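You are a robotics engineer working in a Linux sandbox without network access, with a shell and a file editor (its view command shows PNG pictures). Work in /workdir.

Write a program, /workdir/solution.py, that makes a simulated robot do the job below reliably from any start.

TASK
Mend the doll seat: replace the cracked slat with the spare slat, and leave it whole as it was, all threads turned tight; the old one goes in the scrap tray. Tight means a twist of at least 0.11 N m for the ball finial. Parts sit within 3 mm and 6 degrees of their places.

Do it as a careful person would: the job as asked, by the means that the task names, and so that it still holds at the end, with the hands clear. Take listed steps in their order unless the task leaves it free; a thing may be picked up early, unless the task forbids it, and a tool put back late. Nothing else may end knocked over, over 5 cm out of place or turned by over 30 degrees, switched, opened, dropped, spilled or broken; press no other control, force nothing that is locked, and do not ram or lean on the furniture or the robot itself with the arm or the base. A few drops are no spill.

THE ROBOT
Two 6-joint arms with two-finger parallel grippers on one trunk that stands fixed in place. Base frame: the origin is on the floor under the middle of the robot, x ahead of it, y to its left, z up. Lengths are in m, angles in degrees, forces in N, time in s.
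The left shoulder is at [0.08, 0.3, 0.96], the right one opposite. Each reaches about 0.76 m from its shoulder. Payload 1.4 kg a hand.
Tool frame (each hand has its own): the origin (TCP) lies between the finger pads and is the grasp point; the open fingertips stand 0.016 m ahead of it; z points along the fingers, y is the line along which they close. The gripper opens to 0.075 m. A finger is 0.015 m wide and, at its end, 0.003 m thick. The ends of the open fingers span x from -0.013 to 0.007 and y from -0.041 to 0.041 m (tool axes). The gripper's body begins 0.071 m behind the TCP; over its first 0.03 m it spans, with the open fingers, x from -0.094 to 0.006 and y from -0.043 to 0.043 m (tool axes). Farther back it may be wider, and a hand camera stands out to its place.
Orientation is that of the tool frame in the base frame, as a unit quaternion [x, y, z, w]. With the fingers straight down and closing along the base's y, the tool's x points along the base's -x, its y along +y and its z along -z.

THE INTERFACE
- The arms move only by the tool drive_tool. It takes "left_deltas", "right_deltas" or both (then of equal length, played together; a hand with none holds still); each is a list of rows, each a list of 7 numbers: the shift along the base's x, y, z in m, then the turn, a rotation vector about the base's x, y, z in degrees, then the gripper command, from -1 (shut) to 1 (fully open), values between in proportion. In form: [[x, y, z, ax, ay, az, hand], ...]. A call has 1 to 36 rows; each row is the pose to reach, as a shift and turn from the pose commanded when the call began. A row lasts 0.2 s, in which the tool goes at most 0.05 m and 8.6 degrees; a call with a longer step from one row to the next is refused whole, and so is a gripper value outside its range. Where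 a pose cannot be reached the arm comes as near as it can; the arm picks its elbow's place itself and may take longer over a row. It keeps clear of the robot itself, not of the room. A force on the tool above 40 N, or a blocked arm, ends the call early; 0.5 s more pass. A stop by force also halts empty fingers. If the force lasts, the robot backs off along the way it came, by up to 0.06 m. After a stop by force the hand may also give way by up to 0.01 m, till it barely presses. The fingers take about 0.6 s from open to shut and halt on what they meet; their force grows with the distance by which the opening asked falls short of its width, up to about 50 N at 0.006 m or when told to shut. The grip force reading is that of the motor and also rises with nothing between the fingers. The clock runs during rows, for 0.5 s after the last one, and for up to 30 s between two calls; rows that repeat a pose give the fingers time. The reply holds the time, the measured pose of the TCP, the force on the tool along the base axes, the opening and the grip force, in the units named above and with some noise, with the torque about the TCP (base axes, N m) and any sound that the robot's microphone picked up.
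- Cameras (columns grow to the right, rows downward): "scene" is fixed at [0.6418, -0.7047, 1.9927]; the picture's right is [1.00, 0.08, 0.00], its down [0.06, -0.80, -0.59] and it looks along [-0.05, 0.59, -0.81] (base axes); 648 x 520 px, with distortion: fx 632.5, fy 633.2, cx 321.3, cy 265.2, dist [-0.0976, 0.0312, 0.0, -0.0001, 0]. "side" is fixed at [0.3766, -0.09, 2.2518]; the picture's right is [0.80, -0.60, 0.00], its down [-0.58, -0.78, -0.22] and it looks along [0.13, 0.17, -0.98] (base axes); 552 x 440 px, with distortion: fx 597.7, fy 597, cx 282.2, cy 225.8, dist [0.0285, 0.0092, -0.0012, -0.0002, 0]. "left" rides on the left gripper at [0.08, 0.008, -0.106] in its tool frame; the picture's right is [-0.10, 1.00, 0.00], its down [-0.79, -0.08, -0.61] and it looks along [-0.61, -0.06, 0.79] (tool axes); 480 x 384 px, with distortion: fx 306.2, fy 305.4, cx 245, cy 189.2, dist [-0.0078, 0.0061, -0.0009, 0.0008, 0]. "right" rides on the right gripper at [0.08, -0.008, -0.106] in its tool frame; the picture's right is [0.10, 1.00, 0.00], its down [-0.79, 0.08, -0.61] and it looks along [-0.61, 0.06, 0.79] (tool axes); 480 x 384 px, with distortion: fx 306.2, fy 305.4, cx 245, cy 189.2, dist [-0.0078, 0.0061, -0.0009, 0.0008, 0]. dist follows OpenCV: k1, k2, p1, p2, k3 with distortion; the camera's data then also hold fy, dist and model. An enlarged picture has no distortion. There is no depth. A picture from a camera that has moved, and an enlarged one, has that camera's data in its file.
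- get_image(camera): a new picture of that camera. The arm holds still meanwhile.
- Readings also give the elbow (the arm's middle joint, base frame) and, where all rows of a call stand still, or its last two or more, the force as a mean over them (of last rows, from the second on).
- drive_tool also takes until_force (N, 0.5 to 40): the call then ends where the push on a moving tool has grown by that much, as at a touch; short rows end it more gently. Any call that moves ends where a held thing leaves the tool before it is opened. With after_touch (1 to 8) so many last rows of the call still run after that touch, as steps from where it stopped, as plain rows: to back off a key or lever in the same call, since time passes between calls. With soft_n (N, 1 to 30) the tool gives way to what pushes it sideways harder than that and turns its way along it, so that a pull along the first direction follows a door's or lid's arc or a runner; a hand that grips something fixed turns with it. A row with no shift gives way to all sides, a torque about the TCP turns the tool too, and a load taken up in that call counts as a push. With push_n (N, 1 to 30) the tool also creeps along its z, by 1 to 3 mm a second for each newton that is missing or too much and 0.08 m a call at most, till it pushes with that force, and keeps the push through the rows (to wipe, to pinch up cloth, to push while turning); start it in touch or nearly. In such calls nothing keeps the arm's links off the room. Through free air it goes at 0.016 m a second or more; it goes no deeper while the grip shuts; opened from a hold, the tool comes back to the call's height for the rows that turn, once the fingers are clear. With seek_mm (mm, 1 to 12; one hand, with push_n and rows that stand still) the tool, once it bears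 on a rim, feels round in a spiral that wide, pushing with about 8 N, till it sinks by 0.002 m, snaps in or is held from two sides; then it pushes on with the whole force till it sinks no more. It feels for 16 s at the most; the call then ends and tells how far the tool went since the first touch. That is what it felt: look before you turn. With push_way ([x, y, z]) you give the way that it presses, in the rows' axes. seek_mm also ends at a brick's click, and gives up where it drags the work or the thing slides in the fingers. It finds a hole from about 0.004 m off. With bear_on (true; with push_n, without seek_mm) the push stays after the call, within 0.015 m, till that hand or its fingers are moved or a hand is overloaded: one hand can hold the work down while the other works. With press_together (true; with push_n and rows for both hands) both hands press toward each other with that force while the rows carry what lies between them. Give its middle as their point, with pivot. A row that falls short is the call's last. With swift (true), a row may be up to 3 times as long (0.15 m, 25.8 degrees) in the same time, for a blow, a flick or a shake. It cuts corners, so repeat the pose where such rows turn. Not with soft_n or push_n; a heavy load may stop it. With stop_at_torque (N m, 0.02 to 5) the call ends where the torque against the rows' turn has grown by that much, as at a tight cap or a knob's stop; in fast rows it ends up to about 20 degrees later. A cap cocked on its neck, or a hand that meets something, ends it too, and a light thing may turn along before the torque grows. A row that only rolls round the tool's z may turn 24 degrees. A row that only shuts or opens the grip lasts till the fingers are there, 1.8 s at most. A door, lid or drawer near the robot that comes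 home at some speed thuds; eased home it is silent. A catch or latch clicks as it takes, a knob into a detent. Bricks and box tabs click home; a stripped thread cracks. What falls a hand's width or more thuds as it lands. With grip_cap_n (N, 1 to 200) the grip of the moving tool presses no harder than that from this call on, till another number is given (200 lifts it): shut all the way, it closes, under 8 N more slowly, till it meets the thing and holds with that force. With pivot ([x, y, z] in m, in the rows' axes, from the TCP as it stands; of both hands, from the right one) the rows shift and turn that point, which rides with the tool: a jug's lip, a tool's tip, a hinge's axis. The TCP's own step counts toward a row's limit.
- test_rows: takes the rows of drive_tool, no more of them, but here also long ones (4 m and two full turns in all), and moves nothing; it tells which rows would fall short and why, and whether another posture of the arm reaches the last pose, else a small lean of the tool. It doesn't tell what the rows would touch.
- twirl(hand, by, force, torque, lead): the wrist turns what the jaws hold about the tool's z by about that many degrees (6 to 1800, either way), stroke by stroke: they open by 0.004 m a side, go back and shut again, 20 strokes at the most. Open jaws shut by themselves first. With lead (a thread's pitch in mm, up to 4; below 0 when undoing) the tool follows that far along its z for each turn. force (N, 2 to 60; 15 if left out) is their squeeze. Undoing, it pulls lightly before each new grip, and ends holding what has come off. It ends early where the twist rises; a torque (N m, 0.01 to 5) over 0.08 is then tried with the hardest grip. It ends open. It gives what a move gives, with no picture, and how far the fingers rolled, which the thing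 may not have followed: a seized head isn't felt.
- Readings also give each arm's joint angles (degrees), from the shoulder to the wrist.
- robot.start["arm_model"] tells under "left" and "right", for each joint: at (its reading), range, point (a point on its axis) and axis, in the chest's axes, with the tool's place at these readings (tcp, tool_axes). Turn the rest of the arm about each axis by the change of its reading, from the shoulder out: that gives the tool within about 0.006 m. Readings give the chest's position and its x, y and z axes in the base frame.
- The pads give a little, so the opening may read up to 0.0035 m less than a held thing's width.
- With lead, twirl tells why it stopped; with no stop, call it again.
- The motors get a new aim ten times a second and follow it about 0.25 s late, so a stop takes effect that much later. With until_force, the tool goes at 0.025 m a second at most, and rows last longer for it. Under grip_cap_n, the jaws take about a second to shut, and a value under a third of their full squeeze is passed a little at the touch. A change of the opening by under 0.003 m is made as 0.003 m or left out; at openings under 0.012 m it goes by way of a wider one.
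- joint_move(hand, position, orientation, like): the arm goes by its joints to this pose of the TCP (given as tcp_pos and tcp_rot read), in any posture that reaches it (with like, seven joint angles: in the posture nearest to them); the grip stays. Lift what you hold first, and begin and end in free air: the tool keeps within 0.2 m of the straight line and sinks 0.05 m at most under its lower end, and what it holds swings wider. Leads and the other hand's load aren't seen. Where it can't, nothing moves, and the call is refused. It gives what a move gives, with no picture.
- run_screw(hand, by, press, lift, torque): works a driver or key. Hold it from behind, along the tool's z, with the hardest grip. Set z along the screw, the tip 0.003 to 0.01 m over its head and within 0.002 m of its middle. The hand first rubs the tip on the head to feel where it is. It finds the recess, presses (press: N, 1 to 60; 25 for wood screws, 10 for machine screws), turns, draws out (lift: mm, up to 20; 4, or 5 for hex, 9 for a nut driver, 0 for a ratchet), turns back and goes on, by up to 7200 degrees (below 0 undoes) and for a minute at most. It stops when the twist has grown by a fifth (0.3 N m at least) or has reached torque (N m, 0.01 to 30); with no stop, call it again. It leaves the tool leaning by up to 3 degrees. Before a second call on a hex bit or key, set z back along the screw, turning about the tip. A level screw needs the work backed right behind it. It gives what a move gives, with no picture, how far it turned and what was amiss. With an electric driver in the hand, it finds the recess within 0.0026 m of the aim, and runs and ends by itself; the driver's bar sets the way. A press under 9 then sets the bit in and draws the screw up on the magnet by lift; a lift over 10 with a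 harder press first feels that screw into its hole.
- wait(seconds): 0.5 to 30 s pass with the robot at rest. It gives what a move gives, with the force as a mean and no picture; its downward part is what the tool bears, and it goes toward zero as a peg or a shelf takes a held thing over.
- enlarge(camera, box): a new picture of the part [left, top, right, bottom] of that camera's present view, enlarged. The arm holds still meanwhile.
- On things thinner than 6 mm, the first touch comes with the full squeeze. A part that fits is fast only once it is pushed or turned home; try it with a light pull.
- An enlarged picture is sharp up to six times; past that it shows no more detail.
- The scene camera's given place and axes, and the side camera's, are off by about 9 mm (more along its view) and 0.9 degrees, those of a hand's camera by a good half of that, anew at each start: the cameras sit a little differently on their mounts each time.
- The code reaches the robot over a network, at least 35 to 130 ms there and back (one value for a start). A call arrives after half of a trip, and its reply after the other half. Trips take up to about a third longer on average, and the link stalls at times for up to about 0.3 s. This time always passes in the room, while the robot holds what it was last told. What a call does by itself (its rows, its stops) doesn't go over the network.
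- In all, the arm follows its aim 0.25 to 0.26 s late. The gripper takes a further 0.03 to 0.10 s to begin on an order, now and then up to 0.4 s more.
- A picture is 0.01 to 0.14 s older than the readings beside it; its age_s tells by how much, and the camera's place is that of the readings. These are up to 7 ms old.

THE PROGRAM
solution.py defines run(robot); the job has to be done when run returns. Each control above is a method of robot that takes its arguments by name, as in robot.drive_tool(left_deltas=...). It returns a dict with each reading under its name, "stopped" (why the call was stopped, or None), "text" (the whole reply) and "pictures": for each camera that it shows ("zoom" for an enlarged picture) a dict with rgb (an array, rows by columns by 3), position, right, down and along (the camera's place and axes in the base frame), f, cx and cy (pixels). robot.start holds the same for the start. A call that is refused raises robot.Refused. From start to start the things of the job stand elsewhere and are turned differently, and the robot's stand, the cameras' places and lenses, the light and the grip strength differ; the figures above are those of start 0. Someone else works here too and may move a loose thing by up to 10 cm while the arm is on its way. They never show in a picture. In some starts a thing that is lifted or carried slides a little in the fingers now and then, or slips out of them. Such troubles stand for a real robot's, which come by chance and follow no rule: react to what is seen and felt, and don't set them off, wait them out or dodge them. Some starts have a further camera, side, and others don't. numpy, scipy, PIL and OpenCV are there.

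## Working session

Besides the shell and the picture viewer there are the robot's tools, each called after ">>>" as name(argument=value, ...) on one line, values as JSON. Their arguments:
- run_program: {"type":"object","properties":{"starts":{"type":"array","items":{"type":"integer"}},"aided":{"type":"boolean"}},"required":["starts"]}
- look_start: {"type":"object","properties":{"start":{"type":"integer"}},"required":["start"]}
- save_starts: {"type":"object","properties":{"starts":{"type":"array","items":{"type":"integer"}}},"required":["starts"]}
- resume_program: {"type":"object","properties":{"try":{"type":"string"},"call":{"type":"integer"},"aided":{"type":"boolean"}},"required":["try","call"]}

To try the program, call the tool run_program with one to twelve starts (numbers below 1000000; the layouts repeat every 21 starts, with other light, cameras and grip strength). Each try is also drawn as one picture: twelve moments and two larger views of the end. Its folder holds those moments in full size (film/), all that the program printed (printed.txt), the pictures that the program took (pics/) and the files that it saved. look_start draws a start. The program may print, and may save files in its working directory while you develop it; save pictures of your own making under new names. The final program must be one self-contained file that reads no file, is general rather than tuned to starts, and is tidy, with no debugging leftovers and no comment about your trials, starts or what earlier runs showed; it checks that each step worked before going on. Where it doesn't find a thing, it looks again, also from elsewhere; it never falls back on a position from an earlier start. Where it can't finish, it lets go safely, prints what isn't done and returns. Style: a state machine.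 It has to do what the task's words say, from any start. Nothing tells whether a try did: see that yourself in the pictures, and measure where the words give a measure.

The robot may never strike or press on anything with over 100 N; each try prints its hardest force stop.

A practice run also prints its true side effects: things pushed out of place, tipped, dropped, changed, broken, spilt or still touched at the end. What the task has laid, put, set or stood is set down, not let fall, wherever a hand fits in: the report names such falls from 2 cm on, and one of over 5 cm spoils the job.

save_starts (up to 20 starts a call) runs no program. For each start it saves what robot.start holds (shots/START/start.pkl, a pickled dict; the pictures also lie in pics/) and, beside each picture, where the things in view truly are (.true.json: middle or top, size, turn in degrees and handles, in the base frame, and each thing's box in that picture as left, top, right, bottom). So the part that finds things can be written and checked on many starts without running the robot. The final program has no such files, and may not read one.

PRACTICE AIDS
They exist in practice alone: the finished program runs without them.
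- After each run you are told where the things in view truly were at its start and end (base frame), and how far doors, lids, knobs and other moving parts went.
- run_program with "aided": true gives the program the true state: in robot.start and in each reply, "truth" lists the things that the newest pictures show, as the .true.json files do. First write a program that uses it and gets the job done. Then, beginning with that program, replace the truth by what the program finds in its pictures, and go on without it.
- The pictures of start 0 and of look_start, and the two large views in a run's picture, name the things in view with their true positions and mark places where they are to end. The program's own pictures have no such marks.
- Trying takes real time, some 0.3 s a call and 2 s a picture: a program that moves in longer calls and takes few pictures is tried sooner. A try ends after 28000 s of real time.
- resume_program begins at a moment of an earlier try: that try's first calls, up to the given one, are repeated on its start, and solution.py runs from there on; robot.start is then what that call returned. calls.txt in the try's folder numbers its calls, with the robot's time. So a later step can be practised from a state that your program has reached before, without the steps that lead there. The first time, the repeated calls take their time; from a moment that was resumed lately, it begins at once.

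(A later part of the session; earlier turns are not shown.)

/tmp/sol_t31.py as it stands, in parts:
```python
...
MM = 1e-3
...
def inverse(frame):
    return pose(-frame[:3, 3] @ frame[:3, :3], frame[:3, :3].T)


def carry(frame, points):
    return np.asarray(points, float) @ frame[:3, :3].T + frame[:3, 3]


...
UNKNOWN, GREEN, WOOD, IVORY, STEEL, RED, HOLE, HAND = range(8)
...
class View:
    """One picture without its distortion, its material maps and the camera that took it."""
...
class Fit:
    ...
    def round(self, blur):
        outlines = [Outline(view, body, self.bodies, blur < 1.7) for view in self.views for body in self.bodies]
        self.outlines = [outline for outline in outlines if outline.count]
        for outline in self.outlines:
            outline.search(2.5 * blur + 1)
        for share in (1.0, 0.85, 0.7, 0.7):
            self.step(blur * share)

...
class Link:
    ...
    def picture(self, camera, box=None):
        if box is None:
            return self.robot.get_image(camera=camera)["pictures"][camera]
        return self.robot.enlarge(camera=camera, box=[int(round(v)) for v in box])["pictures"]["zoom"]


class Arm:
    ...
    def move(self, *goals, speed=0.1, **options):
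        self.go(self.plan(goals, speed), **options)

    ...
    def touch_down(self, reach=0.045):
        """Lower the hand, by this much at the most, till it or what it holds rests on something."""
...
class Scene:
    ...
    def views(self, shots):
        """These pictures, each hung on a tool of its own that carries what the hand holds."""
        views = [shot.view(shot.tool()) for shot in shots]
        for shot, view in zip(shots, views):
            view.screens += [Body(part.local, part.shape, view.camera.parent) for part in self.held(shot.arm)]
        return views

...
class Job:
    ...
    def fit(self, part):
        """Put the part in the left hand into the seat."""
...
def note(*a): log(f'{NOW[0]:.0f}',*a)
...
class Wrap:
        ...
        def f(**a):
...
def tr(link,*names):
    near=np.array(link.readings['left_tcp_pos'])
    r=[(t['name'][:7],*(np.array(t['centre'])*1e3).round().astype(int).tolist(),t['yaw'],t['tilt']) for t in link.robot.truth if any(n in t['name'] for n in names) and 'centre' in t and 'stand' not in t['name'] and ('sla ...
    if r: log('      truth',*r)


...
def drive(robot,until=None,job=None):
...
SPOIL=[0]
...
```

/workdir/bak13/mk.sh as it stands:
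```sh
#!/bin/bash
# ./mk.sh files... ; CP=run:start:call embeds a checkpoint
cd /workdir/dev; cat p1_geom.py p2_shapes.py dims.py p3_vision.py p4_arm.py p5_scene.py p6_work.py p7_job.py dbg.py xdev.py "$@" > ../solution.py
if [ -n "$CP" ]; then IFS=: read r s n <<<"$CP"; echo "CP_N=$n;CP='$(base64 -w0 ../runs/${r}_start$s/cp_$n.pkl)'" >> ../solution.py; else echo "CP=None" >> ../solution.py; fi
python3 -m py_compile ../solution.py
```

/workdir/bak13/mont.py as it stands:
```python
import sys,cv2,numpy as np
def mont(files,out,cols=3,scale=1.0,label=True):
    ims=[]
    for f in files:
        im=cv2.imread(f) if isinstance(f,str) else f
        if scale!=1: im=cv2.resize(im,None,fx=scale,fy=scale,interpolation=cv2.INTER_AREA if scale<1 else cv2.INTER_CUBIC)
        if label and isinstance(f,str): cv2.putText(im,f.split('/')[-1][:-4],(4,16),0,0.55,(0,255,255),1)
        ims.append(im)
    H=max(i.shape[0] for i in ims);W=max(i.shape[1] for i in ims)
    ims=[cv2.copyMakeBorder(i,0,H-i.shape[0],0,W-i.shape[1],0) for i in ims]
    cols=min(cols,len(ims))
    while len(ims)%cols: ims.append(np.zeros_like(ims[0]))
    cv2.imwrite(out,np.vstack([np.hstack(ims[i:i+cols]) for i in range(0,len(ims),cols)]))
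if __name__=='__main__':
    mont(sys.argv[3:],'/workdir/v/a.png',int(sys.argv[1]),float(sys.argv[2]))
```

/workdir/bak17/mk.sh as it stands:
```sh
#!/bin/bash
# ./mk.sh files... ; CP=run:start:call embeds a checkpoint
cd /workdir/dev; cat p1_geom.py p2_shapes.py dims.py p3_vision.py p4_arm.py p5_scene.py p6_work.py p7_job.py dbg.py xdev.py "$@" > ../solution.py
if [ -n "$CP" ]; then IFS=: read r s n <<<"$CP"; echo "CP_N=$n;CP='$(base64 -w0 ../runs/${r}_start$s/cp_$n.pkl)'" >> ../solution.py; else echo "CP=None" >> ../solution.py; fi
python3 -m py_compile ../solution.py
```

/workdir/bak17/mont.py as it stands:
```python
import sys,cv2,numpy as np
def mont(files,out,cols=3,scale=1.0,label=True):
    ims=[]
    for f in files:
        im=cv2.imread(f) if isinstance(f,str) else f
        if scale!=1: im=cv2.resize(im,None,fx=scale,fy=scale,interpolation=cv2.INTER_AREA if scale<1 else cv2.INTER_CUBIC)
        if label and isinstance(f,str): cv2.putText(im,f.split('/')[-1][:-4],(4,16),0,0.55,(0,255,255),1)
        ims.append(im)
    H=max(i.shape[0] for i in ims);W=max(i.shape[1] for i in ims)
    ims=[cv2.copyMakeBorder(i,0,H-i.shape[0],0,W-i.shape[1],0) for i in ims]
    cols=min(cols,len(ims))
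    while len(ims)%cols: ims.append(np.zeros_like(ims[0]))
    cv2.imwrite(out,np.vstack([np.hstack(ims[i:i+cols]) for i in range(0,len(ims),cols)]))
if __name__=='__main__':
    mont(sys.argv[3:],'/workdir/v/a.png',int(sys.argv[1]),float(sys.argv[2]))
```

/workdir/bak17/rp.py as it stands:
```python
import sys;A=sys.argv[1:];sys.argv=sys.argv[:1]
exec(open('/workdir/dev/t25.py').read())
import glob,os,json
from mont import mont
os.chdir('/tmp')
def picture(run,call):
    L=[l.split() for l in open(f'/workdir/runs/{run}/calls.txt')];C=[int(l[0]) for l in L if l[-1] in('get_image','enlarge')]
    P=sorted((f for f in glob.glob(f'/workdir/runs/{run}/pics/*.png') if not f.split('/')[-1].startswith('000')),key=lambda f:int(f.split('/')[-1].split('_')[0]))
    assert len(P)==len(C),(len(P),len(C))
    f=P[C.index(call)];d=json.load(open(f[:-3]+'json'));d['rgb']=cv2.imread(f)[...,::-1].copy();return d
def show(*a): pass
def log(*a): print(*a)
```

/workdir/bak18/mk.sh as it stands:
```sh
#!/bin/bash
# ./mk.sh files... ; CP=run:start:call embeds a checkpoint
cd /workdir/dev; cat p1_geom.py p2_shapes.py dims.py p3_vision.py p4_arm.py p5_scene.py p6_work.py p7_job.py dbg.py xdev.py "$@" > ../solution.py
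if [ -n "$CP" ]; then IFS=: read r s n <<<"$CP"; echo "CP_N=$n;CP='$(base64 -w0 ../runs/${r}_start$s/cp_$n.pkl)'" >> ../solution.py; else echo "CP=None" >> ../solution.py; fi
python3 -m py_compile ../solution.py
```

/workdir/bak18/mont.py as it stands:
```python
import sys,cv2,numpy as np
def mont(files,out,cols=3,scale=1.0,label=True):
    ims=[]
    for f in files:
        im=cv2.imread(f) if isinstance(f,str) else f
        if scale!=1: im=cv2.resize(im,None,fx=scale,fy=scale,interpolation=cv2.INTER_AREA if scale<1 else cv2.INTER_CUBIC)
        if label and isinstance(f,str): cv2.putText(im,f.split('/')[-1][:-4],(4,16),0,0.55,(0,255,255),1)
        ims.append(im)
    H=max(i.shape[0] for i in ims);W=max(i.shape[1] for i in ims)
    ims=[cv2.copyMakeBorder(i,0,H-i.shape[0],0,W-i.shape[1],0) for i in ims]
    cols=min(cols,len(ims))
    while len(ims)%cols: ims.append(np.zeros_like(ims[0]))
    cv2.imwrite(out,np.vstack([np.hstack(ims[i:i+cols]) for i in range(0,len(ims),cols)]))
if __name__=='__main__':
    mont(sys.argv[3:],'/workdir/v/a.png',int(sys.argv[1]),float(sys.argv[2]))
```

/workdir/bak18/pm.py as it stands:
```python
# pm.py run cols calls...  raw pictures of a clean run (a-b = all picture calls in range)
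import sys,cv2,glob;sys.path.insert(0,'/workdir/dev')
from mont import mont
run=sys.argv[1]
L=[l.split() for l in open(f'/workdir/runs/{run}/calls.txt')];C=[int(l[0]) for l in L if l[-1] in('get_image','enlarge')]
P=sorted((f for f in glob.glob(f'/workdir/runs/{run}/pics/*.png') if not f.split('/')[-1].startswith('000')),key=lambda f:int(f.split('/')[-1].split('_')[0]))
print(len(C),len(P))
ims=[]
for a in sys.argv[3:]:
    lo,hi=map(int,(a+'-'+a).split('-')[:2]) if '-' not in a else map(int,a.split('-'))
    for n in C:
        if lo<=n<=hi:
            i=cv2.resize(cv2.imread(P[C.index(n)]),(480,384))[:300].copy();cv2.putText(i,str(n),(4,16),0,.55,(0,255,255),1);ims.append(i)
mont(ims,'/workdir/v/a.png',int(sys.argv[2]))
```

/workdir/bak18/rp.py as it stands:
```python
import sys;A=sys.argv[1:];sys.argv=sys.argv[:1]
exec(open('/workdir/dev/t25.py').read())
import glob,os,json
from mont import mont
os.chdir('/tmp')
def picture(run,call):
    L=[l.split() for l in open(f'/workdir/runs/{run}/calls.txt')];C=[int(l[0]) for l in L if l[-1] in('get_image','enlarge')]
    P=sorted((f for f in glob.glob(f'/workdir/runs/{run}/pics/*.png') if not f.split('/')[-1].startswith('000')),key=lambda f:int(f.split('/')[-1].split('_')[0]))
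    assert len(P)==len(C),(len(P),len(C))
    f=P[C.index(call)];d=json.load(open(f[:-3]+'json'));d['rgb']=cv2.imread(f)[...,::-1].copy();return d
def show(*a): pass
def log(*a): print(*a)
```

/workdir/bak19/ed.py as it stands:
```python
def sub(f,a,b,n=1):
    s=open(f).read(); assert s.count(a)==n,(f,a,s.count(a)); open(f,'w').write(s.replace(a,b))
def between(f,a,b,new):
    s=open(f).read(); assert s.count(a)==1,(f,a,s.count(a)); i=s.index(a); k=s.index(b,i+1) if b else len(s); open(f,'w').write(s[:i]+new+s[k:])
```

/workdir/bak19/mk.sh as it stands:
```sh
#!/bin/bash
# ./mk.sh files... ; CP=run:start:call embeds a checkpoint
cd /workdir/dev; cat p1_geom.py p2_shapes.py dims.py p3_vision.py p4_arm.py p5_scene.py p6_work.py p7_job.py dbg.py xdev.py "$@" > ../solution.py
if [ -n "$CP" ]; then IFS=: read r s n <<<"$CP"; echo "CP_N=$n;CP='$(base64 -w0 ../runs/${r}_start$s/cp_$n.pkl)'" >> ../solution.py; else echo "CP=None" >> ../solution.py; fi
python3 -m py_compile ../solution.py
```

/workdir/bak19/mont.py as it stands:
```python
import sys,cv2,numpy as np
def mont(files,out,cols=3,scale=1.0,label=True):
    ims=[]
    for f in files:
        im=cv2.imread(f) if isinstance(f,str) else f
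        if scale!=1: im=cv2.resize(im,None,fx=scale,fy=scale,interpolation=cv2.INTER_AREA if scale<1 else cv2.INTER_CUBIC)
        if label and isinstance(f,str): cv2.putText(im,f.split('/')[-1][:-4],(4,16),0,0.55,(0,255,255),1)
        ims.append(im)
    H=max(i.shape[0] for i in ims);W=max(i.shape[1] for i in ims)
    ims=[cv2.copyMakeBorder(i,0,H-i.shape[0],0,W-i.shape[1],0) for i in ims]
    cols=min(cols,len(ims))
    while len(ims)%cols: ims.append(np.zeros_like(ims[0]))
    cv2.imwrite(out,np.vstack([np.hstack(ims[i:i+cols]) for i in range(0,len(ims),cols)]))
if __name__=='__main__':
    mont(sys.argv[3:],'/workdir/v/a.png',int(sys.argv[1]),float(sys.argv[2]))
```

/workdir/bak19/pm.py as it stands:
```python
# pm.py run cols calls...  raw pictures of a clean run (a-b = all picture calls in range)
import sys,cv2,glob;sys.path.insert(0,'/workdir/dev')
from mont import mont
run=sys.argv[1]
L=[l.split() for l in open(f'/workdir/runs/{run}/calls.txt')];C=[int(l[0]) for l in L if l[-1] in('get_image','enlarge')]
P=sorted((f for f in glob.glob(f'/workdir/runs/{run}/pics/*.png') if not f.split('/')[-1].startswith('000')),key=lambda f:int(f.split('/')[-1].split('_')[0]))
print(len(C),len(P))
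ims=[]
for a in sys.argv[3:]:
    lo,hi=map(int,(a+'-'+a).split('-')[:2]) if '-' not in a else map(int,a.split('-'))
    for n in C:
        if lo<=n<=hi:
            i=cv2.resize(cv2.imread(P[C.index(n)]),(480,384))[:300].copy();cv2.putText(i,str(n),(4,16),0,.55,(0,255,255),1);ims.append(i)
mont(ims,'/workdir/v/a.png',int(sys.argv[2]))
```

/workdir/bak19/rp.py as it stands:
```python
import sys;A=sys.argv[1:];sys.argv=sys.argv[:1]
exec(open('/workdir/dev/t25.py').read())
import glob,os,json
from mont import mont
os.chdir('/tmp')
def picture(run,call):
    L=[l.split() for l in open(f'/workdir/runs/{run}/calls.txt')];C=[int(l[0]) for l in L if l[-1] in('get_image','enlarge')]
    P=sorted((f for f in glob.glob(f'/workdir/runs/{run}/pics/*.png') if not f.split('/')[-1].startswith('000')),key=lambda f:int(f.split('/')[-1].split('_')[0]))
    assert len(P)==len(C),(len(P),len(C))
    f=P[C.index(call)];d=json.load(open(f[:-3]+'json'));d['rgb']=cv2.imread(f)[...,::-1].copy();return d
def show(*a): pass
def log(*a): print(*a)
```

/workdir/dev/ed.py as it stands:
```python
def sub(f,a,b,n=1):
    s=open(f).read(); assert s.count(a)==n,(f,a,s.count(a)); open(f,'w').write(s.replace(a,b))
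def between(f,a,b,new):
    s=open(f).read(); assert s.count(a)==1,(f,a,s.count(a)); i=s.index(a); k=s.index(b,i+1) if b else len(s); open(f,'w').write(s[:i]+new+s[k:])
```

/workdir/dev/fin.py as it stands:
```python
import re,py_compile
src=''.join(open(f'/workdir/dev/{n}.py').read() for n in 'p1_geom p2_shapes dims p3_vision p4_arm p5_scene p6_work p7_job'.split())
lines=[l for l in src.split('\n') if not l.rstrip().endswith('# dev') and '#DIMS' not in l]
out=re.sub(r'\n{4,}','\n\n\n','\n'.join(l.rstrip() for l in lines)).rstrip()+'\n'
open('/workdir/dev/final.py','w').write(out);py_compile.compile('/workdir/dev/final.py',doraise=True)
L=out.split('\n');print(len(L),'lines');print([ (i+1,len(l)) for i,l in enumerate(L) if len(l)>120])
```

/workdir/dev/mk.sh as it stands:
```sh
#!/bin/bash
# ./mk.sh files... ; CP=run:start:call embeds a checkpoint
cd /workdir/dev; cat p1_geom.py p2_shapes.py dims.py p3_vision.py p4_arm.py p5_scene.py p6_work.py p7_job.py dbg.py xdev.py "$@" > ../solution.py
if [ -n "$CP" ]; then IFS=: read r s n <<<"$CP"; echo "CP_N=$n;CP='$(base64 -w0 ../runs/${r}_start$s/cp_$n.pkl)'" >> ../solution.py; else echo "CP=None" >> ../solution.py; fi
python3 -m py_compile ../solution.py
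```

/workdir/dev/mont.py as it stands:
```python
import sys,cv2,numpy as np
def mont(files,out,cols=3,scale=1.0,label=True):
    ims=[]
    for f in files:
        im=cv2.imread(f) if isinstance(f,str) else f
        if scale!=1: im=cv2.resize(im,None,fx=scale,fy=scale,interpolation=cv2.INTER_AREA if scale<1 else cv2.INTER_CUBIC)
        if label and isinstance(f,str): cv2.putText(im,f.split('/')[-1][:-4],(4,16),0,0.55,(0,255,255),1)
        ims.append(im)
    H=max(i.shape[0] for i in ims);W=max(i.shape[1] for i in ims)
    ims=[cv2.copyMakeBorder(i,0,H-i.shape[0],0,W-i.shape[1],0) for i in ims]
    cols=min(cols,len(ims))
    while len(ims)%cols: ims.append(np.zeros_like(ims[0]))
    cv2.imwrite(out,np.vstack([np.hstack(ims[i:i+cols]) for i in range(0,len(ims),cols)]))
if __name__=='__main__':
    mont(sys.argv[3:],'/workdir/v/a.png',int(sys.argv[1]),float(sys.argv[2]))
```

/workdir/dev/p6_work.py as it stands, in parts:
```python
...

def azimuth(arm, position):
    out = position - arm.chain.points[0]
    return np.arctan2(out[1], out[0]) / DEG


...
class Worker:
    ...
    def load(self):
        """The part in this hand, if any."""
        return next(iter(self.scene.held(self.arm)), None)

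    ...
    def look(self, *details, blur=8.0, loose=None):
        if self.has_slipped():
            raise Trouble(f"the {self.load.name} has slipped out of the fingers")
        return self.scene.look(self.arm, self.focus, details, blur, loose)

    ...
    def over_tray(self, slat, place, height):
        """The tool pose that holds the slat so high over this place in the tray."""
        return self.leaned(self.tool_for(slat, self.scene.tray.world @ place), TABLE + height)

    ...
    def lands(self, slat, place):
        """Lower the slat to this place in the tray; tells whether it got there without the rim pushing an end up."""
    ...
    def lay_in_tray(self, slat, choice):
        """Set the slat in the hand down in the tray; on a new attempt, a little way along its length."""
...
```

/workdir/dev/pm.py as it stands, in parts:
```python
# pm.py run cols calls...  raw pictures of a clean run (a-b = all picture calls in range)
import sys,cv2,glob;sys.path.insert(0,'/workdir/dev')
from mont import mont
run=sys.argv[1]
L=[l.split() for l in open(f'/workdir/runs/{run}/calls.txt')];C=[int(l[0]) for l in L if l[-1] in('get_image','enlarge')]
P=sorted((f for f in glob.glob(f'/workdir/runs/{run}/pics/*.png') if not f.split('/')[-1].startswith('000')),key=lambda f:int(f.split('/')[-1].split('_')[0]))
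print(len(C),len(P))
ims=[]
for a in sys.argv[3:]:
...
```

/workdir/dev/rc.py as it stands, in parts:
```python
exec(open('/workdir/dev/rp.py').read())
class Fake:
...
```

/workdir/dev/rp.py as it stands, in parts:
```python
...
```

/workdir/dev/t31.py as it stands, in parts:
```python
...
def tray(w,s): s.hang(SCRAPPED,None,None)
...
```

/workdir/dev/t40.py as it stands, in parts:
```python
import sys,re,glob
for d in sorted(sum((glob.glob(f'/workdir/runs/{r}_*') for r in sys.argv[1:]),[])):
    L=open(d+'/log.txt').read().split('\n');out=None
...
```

```bash
cd /workdir/dev; python3 pm.py 084_start114 3 499 505 511; cp ../v/a.png ../v/b.png; python3 pm.py 084_start113 3 493 499 504; python3 -c "
import cv2,numpy as np
cv2.imwrite('/workdir/v/a.png',np.vstack([cv2.imread('/workdir/v/b.png'),cv2.imread('/workdir/v/a.png')]))"; grep "sink" ../runs/084_start114/log.txt | tail -4;  sed -n '/^def chroma/,/^    def shows/p' p3_vision.py
```

```text
170 170
176 176
849 sink 0.9 of 5.2
957 sink 7.0 of 17.6
958 sink 6.1 of 17.6
960 sink 2.8 of 17.6
def chroma(rgb):
    logs = np.log(rgb + 8)
    return np.stack([logs[..., 1] - logs[..., 0], logs[..., 1] - logs[..., 2]], -1)


class View:
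    """One picture without its distortion, its material maps and the camera that took it."""

    def __init__(self, picture, camera, neutral=None, screens=()):
        self.camera, self.screens = camera, list(screens)
        self.focal = np.array([picture["f"], picture.get("fy", picture["f"])])
        self.middle = np.array([picture["cx"], picture["cy"]]) - 0.5
        self.rgb = np.asarray(picture["rgb"], np.float32)
        self.size = np.array(self.rgb.shape[1::-1])
        if "dist" in picture:
            matrix = np.diag([*self.focal, 1.0])
            matrix[:2, 2] = self.middle
            maps = cv2.initUndistortRectifyMap(matrix, np.array(picture["dist"], float), None, matrix,
                                               tuple(self.size), cv2.CV_32FC1)
            self.rgb = cv2.remap(self.rgb, *maps, cv2.INTER_CUBIC, borderMode=cv2.BORDER_REPLICATE).clip(0, 255)
        smooth = cv2.GaussianBlur(self.rgb, (0, 0), 0.9)
        colour = chroma(smooth)
        self.neutral = self.table_colour(smooth, colour) if neutral is None else neutral
        cool, yellow = np.moveaxis(colour - self.neutral, -1, 0)
        green, lit = cool + 0.55 * yellow, ramp(smooth[..., 1], 10, 20)
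        self.maps = {GREEN: ramp(green, 0.10, 0.15) * ramp(yellow, 0.04, 0.11) * ramp(smooth[..., 0], 245, 230) * lit,
                     RED: ramp(green, -0.2, -0.32) * lit}
        plain = 1 - np.maximum(self.maps[GREEN], self.maps[RED])
        self.maps[WOOD] = plain * ramp(yellow, 0.07, 0.13) * ramp(green, -0.13, -0.07) * lit
        self.maps[IVORY] = plain * np.maximum(ramp(yellow, 0.33, 0.26), ramp(green, 0.05, 0.02)) * lit
        self.maps[STEEL], self.maps[HOLE] = plain, np.ones_like(plain)
        self.glare = ramp(smooth[..., 1], 246, 252) * ramp(smooth[..., 2], 250, 242)    # may be wood, washed out

    @staticmethod
    def table_colour(rgb, colour):
        """The commonest chroma among the fairly bright, greyish pixels."""
        grey = (rgb.max(2) < 245) & (rgb[..., 1] > 0.6 * np.percentile(rgb[..., 1], 70))
        grey &= (np.abs(colour[..., 0] + 0.07) < 0.13) & (np.abs(colour[..., 1] - 0.08) < 0.16)
        if grey.sum() < 100:
            return np.array([-0.07, 0.08])
        samples = colour[grey][::5]
        mode = np.median(samples, 0)
        for _ in range(5):
            weights = np.exp(-((samples - mode) ** 2).sum(1) / (2 * 0.025 ** 2)) + 1e-9
            mode = weights @ samples / weights.sum()
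        return mode

    def project(self, points):
        local = carry(inverse(self.camera.world), points)
        return local[..., :2] / np.maximum(local[..., 2:], 1e-3) * self.focal + self.middle

    def rays(self, pixels):
        local = np.c_[(np.atleast_2d(pixels) - self.middle) / self.focal, np.ones(len(np.atleast_2d(pixels)))]
        return local / np.linalg.norm(local, axis=1, keepdims=True) @ self.camera.world[:3, :3].T

    def contains(self, pixels, border=0):
        return ((pixels >= border) & (pixels <= self.size - 1 - border)).all(-1)

    def shows(self, point):
```

View /workdir/v/a.png

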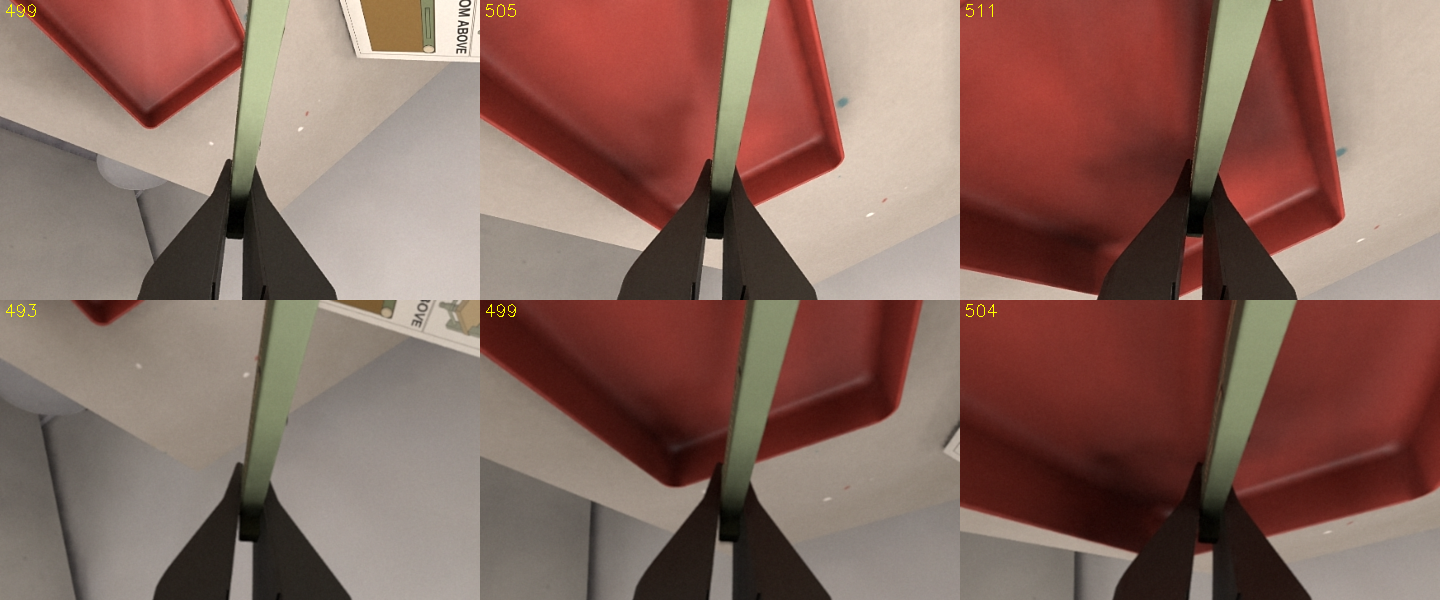

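```bash
cd /workdir/dev; cat > t74.py <<'E'
exec(open('/workdir/dev/rp.py').read())
out=[]
for d in sorted(sum((glob.glob(f'/workdir/runs/{r}_*') for r in('071','074','076','081','084')),[])):
    P=sorted((f for f in glob.glob(d+'/pics/*_right.png') if int(f.split('/')[-1].split('_')[0])>100),key=lambda f:int(f.split('/')[-1].split('_')[0]))
    if not P: continue
    J=[json.load(open(f[:-3]+'json')) for f in P]
    c=[i for i,q in enumerate(J) if q['position'][0]>.5 and q['position'][1]<.1]
    if not c: continue
    k=min(c,key=lambda i:J[i]['position'][2]);a=[]
    f0=sorted(glob.glob(d+'/pics/0[234]*_right.png'))[0];q=json.load(open(f0[:-3]+'json'));q['rgb']=cv2.imread(f0)[...,::-1];N=View(q,None).neutral
    for i in (k-1,k):
        J[i]['rgb']=cv2.imread(P[i])[...,::-1];g=View(J[i],None,N).maps[GREEN];a.append((g.sum(),g[:96].sum()))
    out.append(f"{d.split('/')[-1].replace('start','')}:{a[1][0]/a[0][0]:.2f}/{a[1][1]/(a[0][1]+1):.2f}")
print(' '.join(out))
E
timeout 200 python3 t74.py
```

```text
071_66:1.02/0.82 071_67:0.89/0.99 071_68:0.87/1.09 071_69:1.01/1.00 071_70:0.86/1.04 071_71:0.97/0.98 071_72:0.97/1.09 071_73:0.79/1.00 071_74:0.88/1.01 071_75:0.84/0.78 071_76:0.93/0.98 071_77:0.92/1.01 074_108:1.03/1.08 074_88:0.94/1.04 074_89:0.82/1.01 074_90:0.93/0.97 074_91:0.92/0.98 074_92:0.94/1.01 074_93:1.14/1.17 074_94:0.75/1.04 074_95:0.83/0.98 074_96:0.88/0.77 074_97:1.02/1.03 074_99:1.03/0.98 076_100:0.78/0.74 076_101:1.02/1.03 076_102:1.08/1.04 076_103:1.38/1.60 076_104:0.97/1.00 076_106:0.86/0.97 076_107:1.08/1.00 076_109:0.93/1.10 076_110:1.01/1.00 076_93:1.09/1.12 076_98:0.90/1.00 081_103:1.08/1.12 081_105:0.92/0.92 081_111:0.77/0.93 081_112:0.93/0.98 081_113:1.38/2.00 081_114:0.98/0.98 081_115:0.80/0.99 081_116:0.88/1.00 081_117:0.93/0.91 081_118:0.94/1.00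 081_119:0.92/0.99 081_120:1.00/1.06 084_113:1.05/1.09 084_114:1.26/1.32
```

```bash
cd /workdir/dev; python3 - <<'E'
import glob,json,cv2,sys
from mont import mont
ims=[]
for r in ('076_start103','074_start93'):
    d='/workdir/runs/'+r
    P=sorted((f for f in glob.glob(d+'/pics/*_right.png') if int(f.split('/')[-1].split('_')[0])>100),key=lambda f:int(f.split('/')[-1].split('_')[0]))
    J=[json.load(open(f[:-3]+'json')) for f in P]
    c=[i for i,q in enumerate(J) if q['position'][0]>.5 and q['position'][1]<.1]
    k=min(c,key=lambda i:J[i]['position'][2])
    ims+=[cv2.imread(P[i])[:300] for i in(k-1,k)]
    f=cv2.imread(sorted(glob.glob(d+'/film/*.png'))[-1]);ims.append(cv2.resize(f[175:400,160:520],(480,300),interpolation=cv2.INTER_CUBIC))
mont(ims,'/workdir/v/a.png',3)
E
```

```text
(no output)
```

View /workdir/v/a.png

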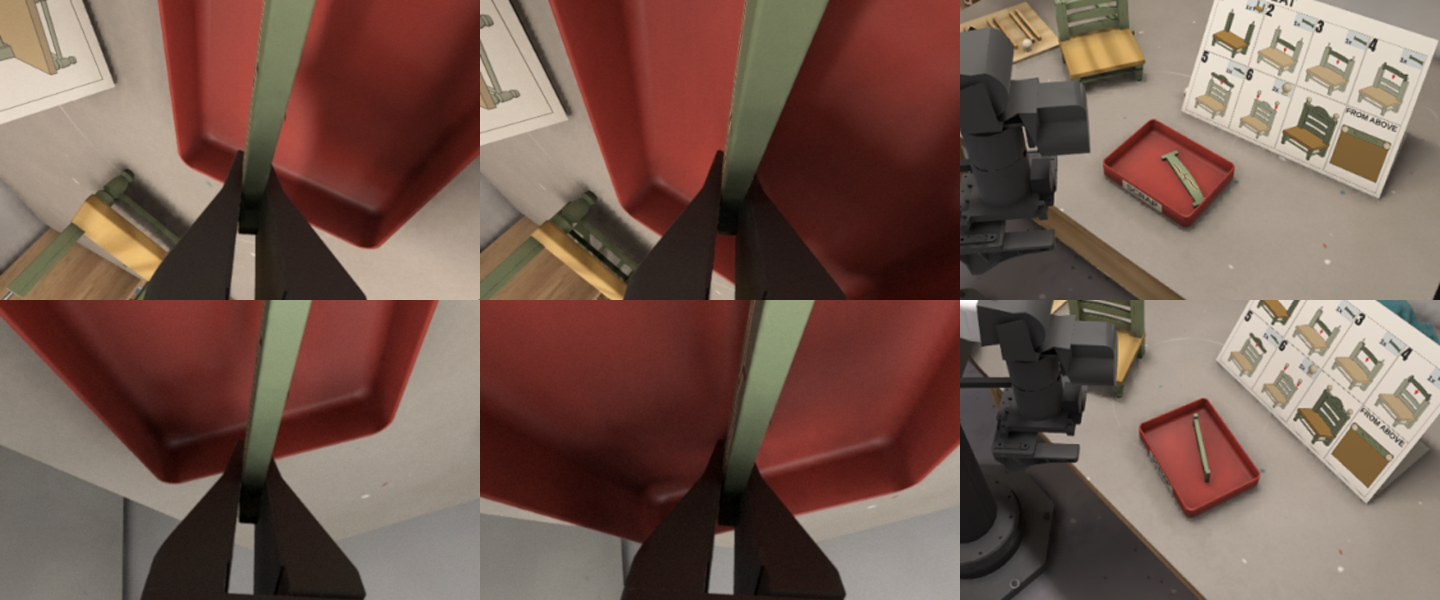

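```bash
cd /workdir/dev; python3 - <<'E'
from ed import *
between('p6_work.py','    def lands(self, slat','    def lay_in_tray(', '''    def lands(self, slat, place):
        """Lower the slat to this place in the tray; tells whether it got there.

        A free end that catches on the rim is pushed up toward the camera, and so looms larger in the picture."""
        before = self.look()
        self.arm.move(self.over_tray(slat, place, 0.012), speed=0.04)
        self.arm.touch_down()
        sizes = [fit.views[0].maps[GREEN][:96].sum() for fit in (before, self.look())]
        middle, due = (carry(frame, [0, 0, 0.017]) for frame in (inverse(self.scene.tray.world) @ slat.world, place))
        note("lands", np.round(sizes), (middle / MM).round()); tr(self.arm.link, "crack", "tray")  # dev
        return sizes[1] < 1.25 * max(sizes[0], 2000) and np.all(np.abs(middle - due * [0, 0, 1]) < (0.06, 0.05, 0.028))

''')
E
cat > e38.py <<'E'
def run(robot):
    SPOIL[0]=0.04
    drive(robot,'fetch spare')
E
python3 fin.py; python3 lint.py; CP=084:114:496 ./mk.sh e38.py
```

```text
2710 lines
[]
unused globals []
unused attrs set()
unused locals guesses {'score'}
[]
```

>>> resume_program(try="084_start114", call=496, aided=true)

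```text
start 114: the program ran to its end; ended at 971 s after 18 calls; force stops 0; side effects: none; picture: runs/085_start114/film.png
truly, at the start (base frame, m): doll seat frame middle [0.404, 0.051, 0.815], turned -10.0 degrees; spare slat middle [0.196, 0.278, 0.746], turned -32.0 degrees; back slat middle [0.414, 0.109, 0.835], turned -10.0 degrees; back slat middle [0.414, 0.109, 0.869], turned -10.0 degrees; top rail middle [0.414, 0.109, 0.903], turned -10.0 degrees; ball finial middle [0.343, 0.121, 0.916], turned -10.0 degrees; ball finial middle [0.485, 0.096, 0.916], turned -10.0 degrees; cracked slat middle [0.414, 0.109, 0.801], turned -10.0 degrees; scrap top [0.622, -0.154, 0.724], turned -61.0 degrees; slat stand middle [0.212, 0.304, 0.73], turned -32.0 degrees; scrap tray middle [0.622, -0.154, 0.737], turned -61.0 degrees
truly, at the end (base frame, m): doll seat frame middle [0.408, 0.058, 0.815], turned -13.0 degrees; spare slat middle [0.196, 0.278, 0.746], turned -32.0 degrees; back slat middle [0.328, 0.42, 0.737], turned -32.0 degrees; back slat middle [0.354, 0.453, 0.737], turned -32.0 degrees; top rail middle [0.379, 0.492, 0.736], turned -33.0 degrees; ball finial middle [0.47, 0.37, 0.735], turned 48.0 degrees; ball finial middle [0.419, 0.544, 0.735], turned 62.0 degrees; cracked slat middle [0.628, -0.113, 0.741], turned -92.0 degrees; scrap top [0.622, -0.153, 0.724], turned -61.0 degrees; slat stand middle [0.212, 0.304, 0.73], turned -32.0 degrees; scrap tray middle [0.622, -0.153, 0.737], turned -61.0 degrees
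```

```bash
cd /workdir/dev; cut -c1-170 ../runs/085_start114/log.txt | grep -v "look#"; sed -i 's/0.04$/0.052/' e38.py; CP=084:114:496 ./mk.sh e38.py
```

```text
## cp 496 scrap cracked slat t=926.5
0 tray place [-35.  20.] -30 [ 69.53   1.47  -1.17  -4.94  -4.46 179.37]
956 sink 6.9 of 17.9
958 sink 0.4 of 17.9
959 lands [3140. 3156.] [-32.  21.  23.]
      truth ('cracked', 624, -109, 747, -91.0, 165) ('scrap t', 622, -153, 737, -61.0, 0)
## cp 514 end t=970.5
{'drive_tool': [9, 45.6], 'joint_move': [2, 2.1], 'get_image': [5, 3.4], 'enlarge': [2, 1.8]}
```

>>> resume_program(try="084_start114", call=496, aided=true)

```text
start 114: the program ran to its end; ended at 1012 s after 38 calls; force stops 0; side effects: none; picture: runs/086_start114/film.png
truly, at the start (base frame, m): doll seat frame middle [0.404, 0.051, 0.815], turned -10.0 degrees; spare slat middle [0.196, 0.278, 0.746], turned -32.0 degrees; back slat middle [0.414, 0.109, 0.835], turned -10.0 degrees; back slat middle [0.414, 0.109, 0.869], turned -10.0 degrees; top rail middle [0.414, 0.109, 0.903], turned -10.0 degrees; ball finial middle [0.343, 0.121, 0.916], turned -10.0 degrees; ball finial middle [0.485, 0.096, 0.916], turned -10.0 degrees; cracked slat middle [0.414, 0.109, 0.801], turned -10.0 degrees; scrap top [0.622, -0.154, 0.724], turned -61.0 degrees; slat stand middle [0.212, 0.304, 0.73], turned -32.0 degrees; scrap tray middle [0.622, -0.154, 0.737], turned -61.0 degrees
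truly, at the end (base frame, m): doll seat frame middle [0.408, 0.058, 0.815], turned -13.0 degrees; spare slat middle [0.196, 0.278, 0.746], turned -32.0 degrees; back slat middle [0.328, 0.42, 0.737], turned -32.0 degrees; back slat middle [0.354, 0.453, 0.737], turned -32.0 degrees; top rail middle [0.379, 0.492, 0.736], turned -33.0 degrees; ball finial middle [0.47, 0.37, 0.735], turned 48.0 degrees; ball finial middle [0.419, 0.544, 0.735], turned 62.0 degrees; cracked slat middle [0.625, -0.162, 0.741], turned -90.0 degrees; scrap top [0.621, -0.153, 0.724], turned -61.0 degrees; slat stand middle [0.212, 0.304, 0.73], turned -32.0 degrees; scrap tray middle [0.621, -0.153, 0.737], turned -61.0 degrees
scrap: the cracked slat is not down in the tray
```

```bash
cd /workdir/dev; cut -c1-170 ../runs/086_start114/log.txt | grep -v "look#\|sink"; python3 fin.py; python3 lint.py; cp final.py ../solution.py; mkdir -p ../bak20; cp p[1-7]_*.py dims.py final.py ../bak20/; diff ../bak19/final.py ../solution.py; grep -n "spoil\|note(\|# dev\|truth\|open(" ../solution.py | head
```

```text
## cp 496 scrap cracked slat t=926.5
0 tray place [-45.  26.] -30 [ 69.53   1.47  -1.17  -4.94  -4.46 179.37]
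961 lands [3152. 4010.] [-46.  35.  31.]
      truth ('cracked', 626, -92, 756, -90.0, 160) ('scrap t', 622, -153, 737, -61.0, 0)
TROUBLE 960.6 scrap Trouble('the cracked slat is not down in the tray') ['scrap', 'lay_in_tray']
## cp 511 recover  t=960.6
## cp 516 scrap cracked slat t=967.9
968 tray place [13. -8.] -30 [ 69.75   1.4    1.07   4.42  -0.52 177.81]
1000 lands [4091. 3901.] [17. -6. 21.]
      truth ('cracked', 622, -162, 742, -90.0, 167) ('scrap t', 622, -153, 737, -61.0, 0)
## cp 534 end t=1011.8
{'drive_tool': [20, 88.2], 'joint_move': [4, 3.7], 'get_image': [10, 6.5], 'enlarge': [4, 4.8]}
2710 lines
[]
unused globals []
unused attrs set()
unused locals guesses {'score'}
[]
1559a1560
> OVERHANG = 0.022                    # how much farther a slat that is seen from one end may reach than it seems to
2033,2034c2034,2039
<     def lay_in_tray(self, slat):
<         """Set the slat in the hand down in the tray, whichever way up it is held."""
---
>     def over_tray(self, slat, place, height):
>         """The tool pose that holds the slat so high over this place in the tray."""
>         return self.leaned(self.tool_for(slat, self.scene.tray.world @ place), TABLE + height)
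> 
>     def tray_place(self, slat):
>         """The roomiest pose in the tray for the slat in the hand, whichever way up it is held."""
2038,2040c2043,2044
< 
<         def tool(place, height):
<             return self.leaned(self.tool_for(slat, tray.world @ place), TABLE + height)
---
>         load = [(slat, shift(way) @ slat.grip) for way in (-OVERHANG, OVERHANG)]
>         floor = carry(tray.world, [[x, 0, 0] for x in (-0.03, 0, 0.03)])
2044,2045c2048
<                 space = scene.clearance(tool(place, 0.016), slat.width(slat.grip) + MARGIN, [(slat, slat.grip)])
<                 in_view = arm.sees(tool(place, 0.05), tray.world[:3, 3])
---
>                 low, high = (self.over_tray(slat, place, height) for height in (0.016, 0.05))
2048c2051,2053
<             return min(space, 0.012) + 0.008 * in_view - 0.1 * np.linalg.norm(place[:2, 3])
---
>             space = scene.clearance(low, slat.width(slat.grip) + MARGIN, load)
>             in_view, slope = any(arm.sees(high, point) for point in floor), abs((low @ slat.local)[2, 0])
>             return min(space, 0.012) + 0.008 * in_view - 0.03 * slope - 0.1 * np.linalg.norm(place[:2, 3])
2052,2053c2057,2074
<         place = max((out @ shift(-back, side) @ turn(z=yaw) @ rest for back, side, yaw in spots), key=room)
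<         self.travel(lambda: tool(place, 0.05), tray)
---
>         return max((out @ shift(-back, side) @ turn(z=yaw) @ rest for back, side, yaw in spots), key=room)
> 
>     def lands(self, slat, place):
>         """Lower the slat to this place in the tray; tells whether it got there.
> 
>         A free end that catches on the rim is pushed up toward the camera, and so looms larger in the picture."""
>         before = self.look()
>         self.arm.move(self.over_tray(slat, place, 0.012), speed=0.04)
>         self.arm.touch_down()
>         sizes = [fit.views[0].maps[GREEN][:96].sum() for fit in (before, self.look())]
>         middle, due = (carry(frame, [0, 0, 0.017]) for frame in (inverse(self.scene.tray.world) @ slat.world, place))
>         return sizes[1] < 1.25 * max(sizes[0], 2000) and np.all(np.abs(middle - due * [0, 0, 1]) < (0.06, 0.05, 0.028))
> 
>     def lay_in_tray(self, slat, choice):
>         """Set the slat in the hand down in the tray; on a new attempt, a little way along its length."""
>         arm = self.arm
>         place = self.tray_place(slat) @ shift(np.sign(slat.grip[0, 3]) * (0, 0.015, -0.015)[choice % 3])
>         self.travel(lambda: self.over_tray(slat, place, 0.05), self.scene.tray)
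2055,2059c2076
<         arm.move(tool(place, 0.012), speed=0.04)
<         arm.touch_down()
<         self.look()
<         x, y, z = carry(inverse(tray.world) @ slat.world, [0, 0, 0.017])
<         if abs(x) > 0.06 or abs(y) > 0.05 or z > 0.04:
---
>         if not self.lands(slat, place):
2640c2657
<         self.right.lay_in_tray(slat)
---
>         self.right.lay_in_tray(slat, self.attempt)
2023:    def lower_and_open(self, part):
```

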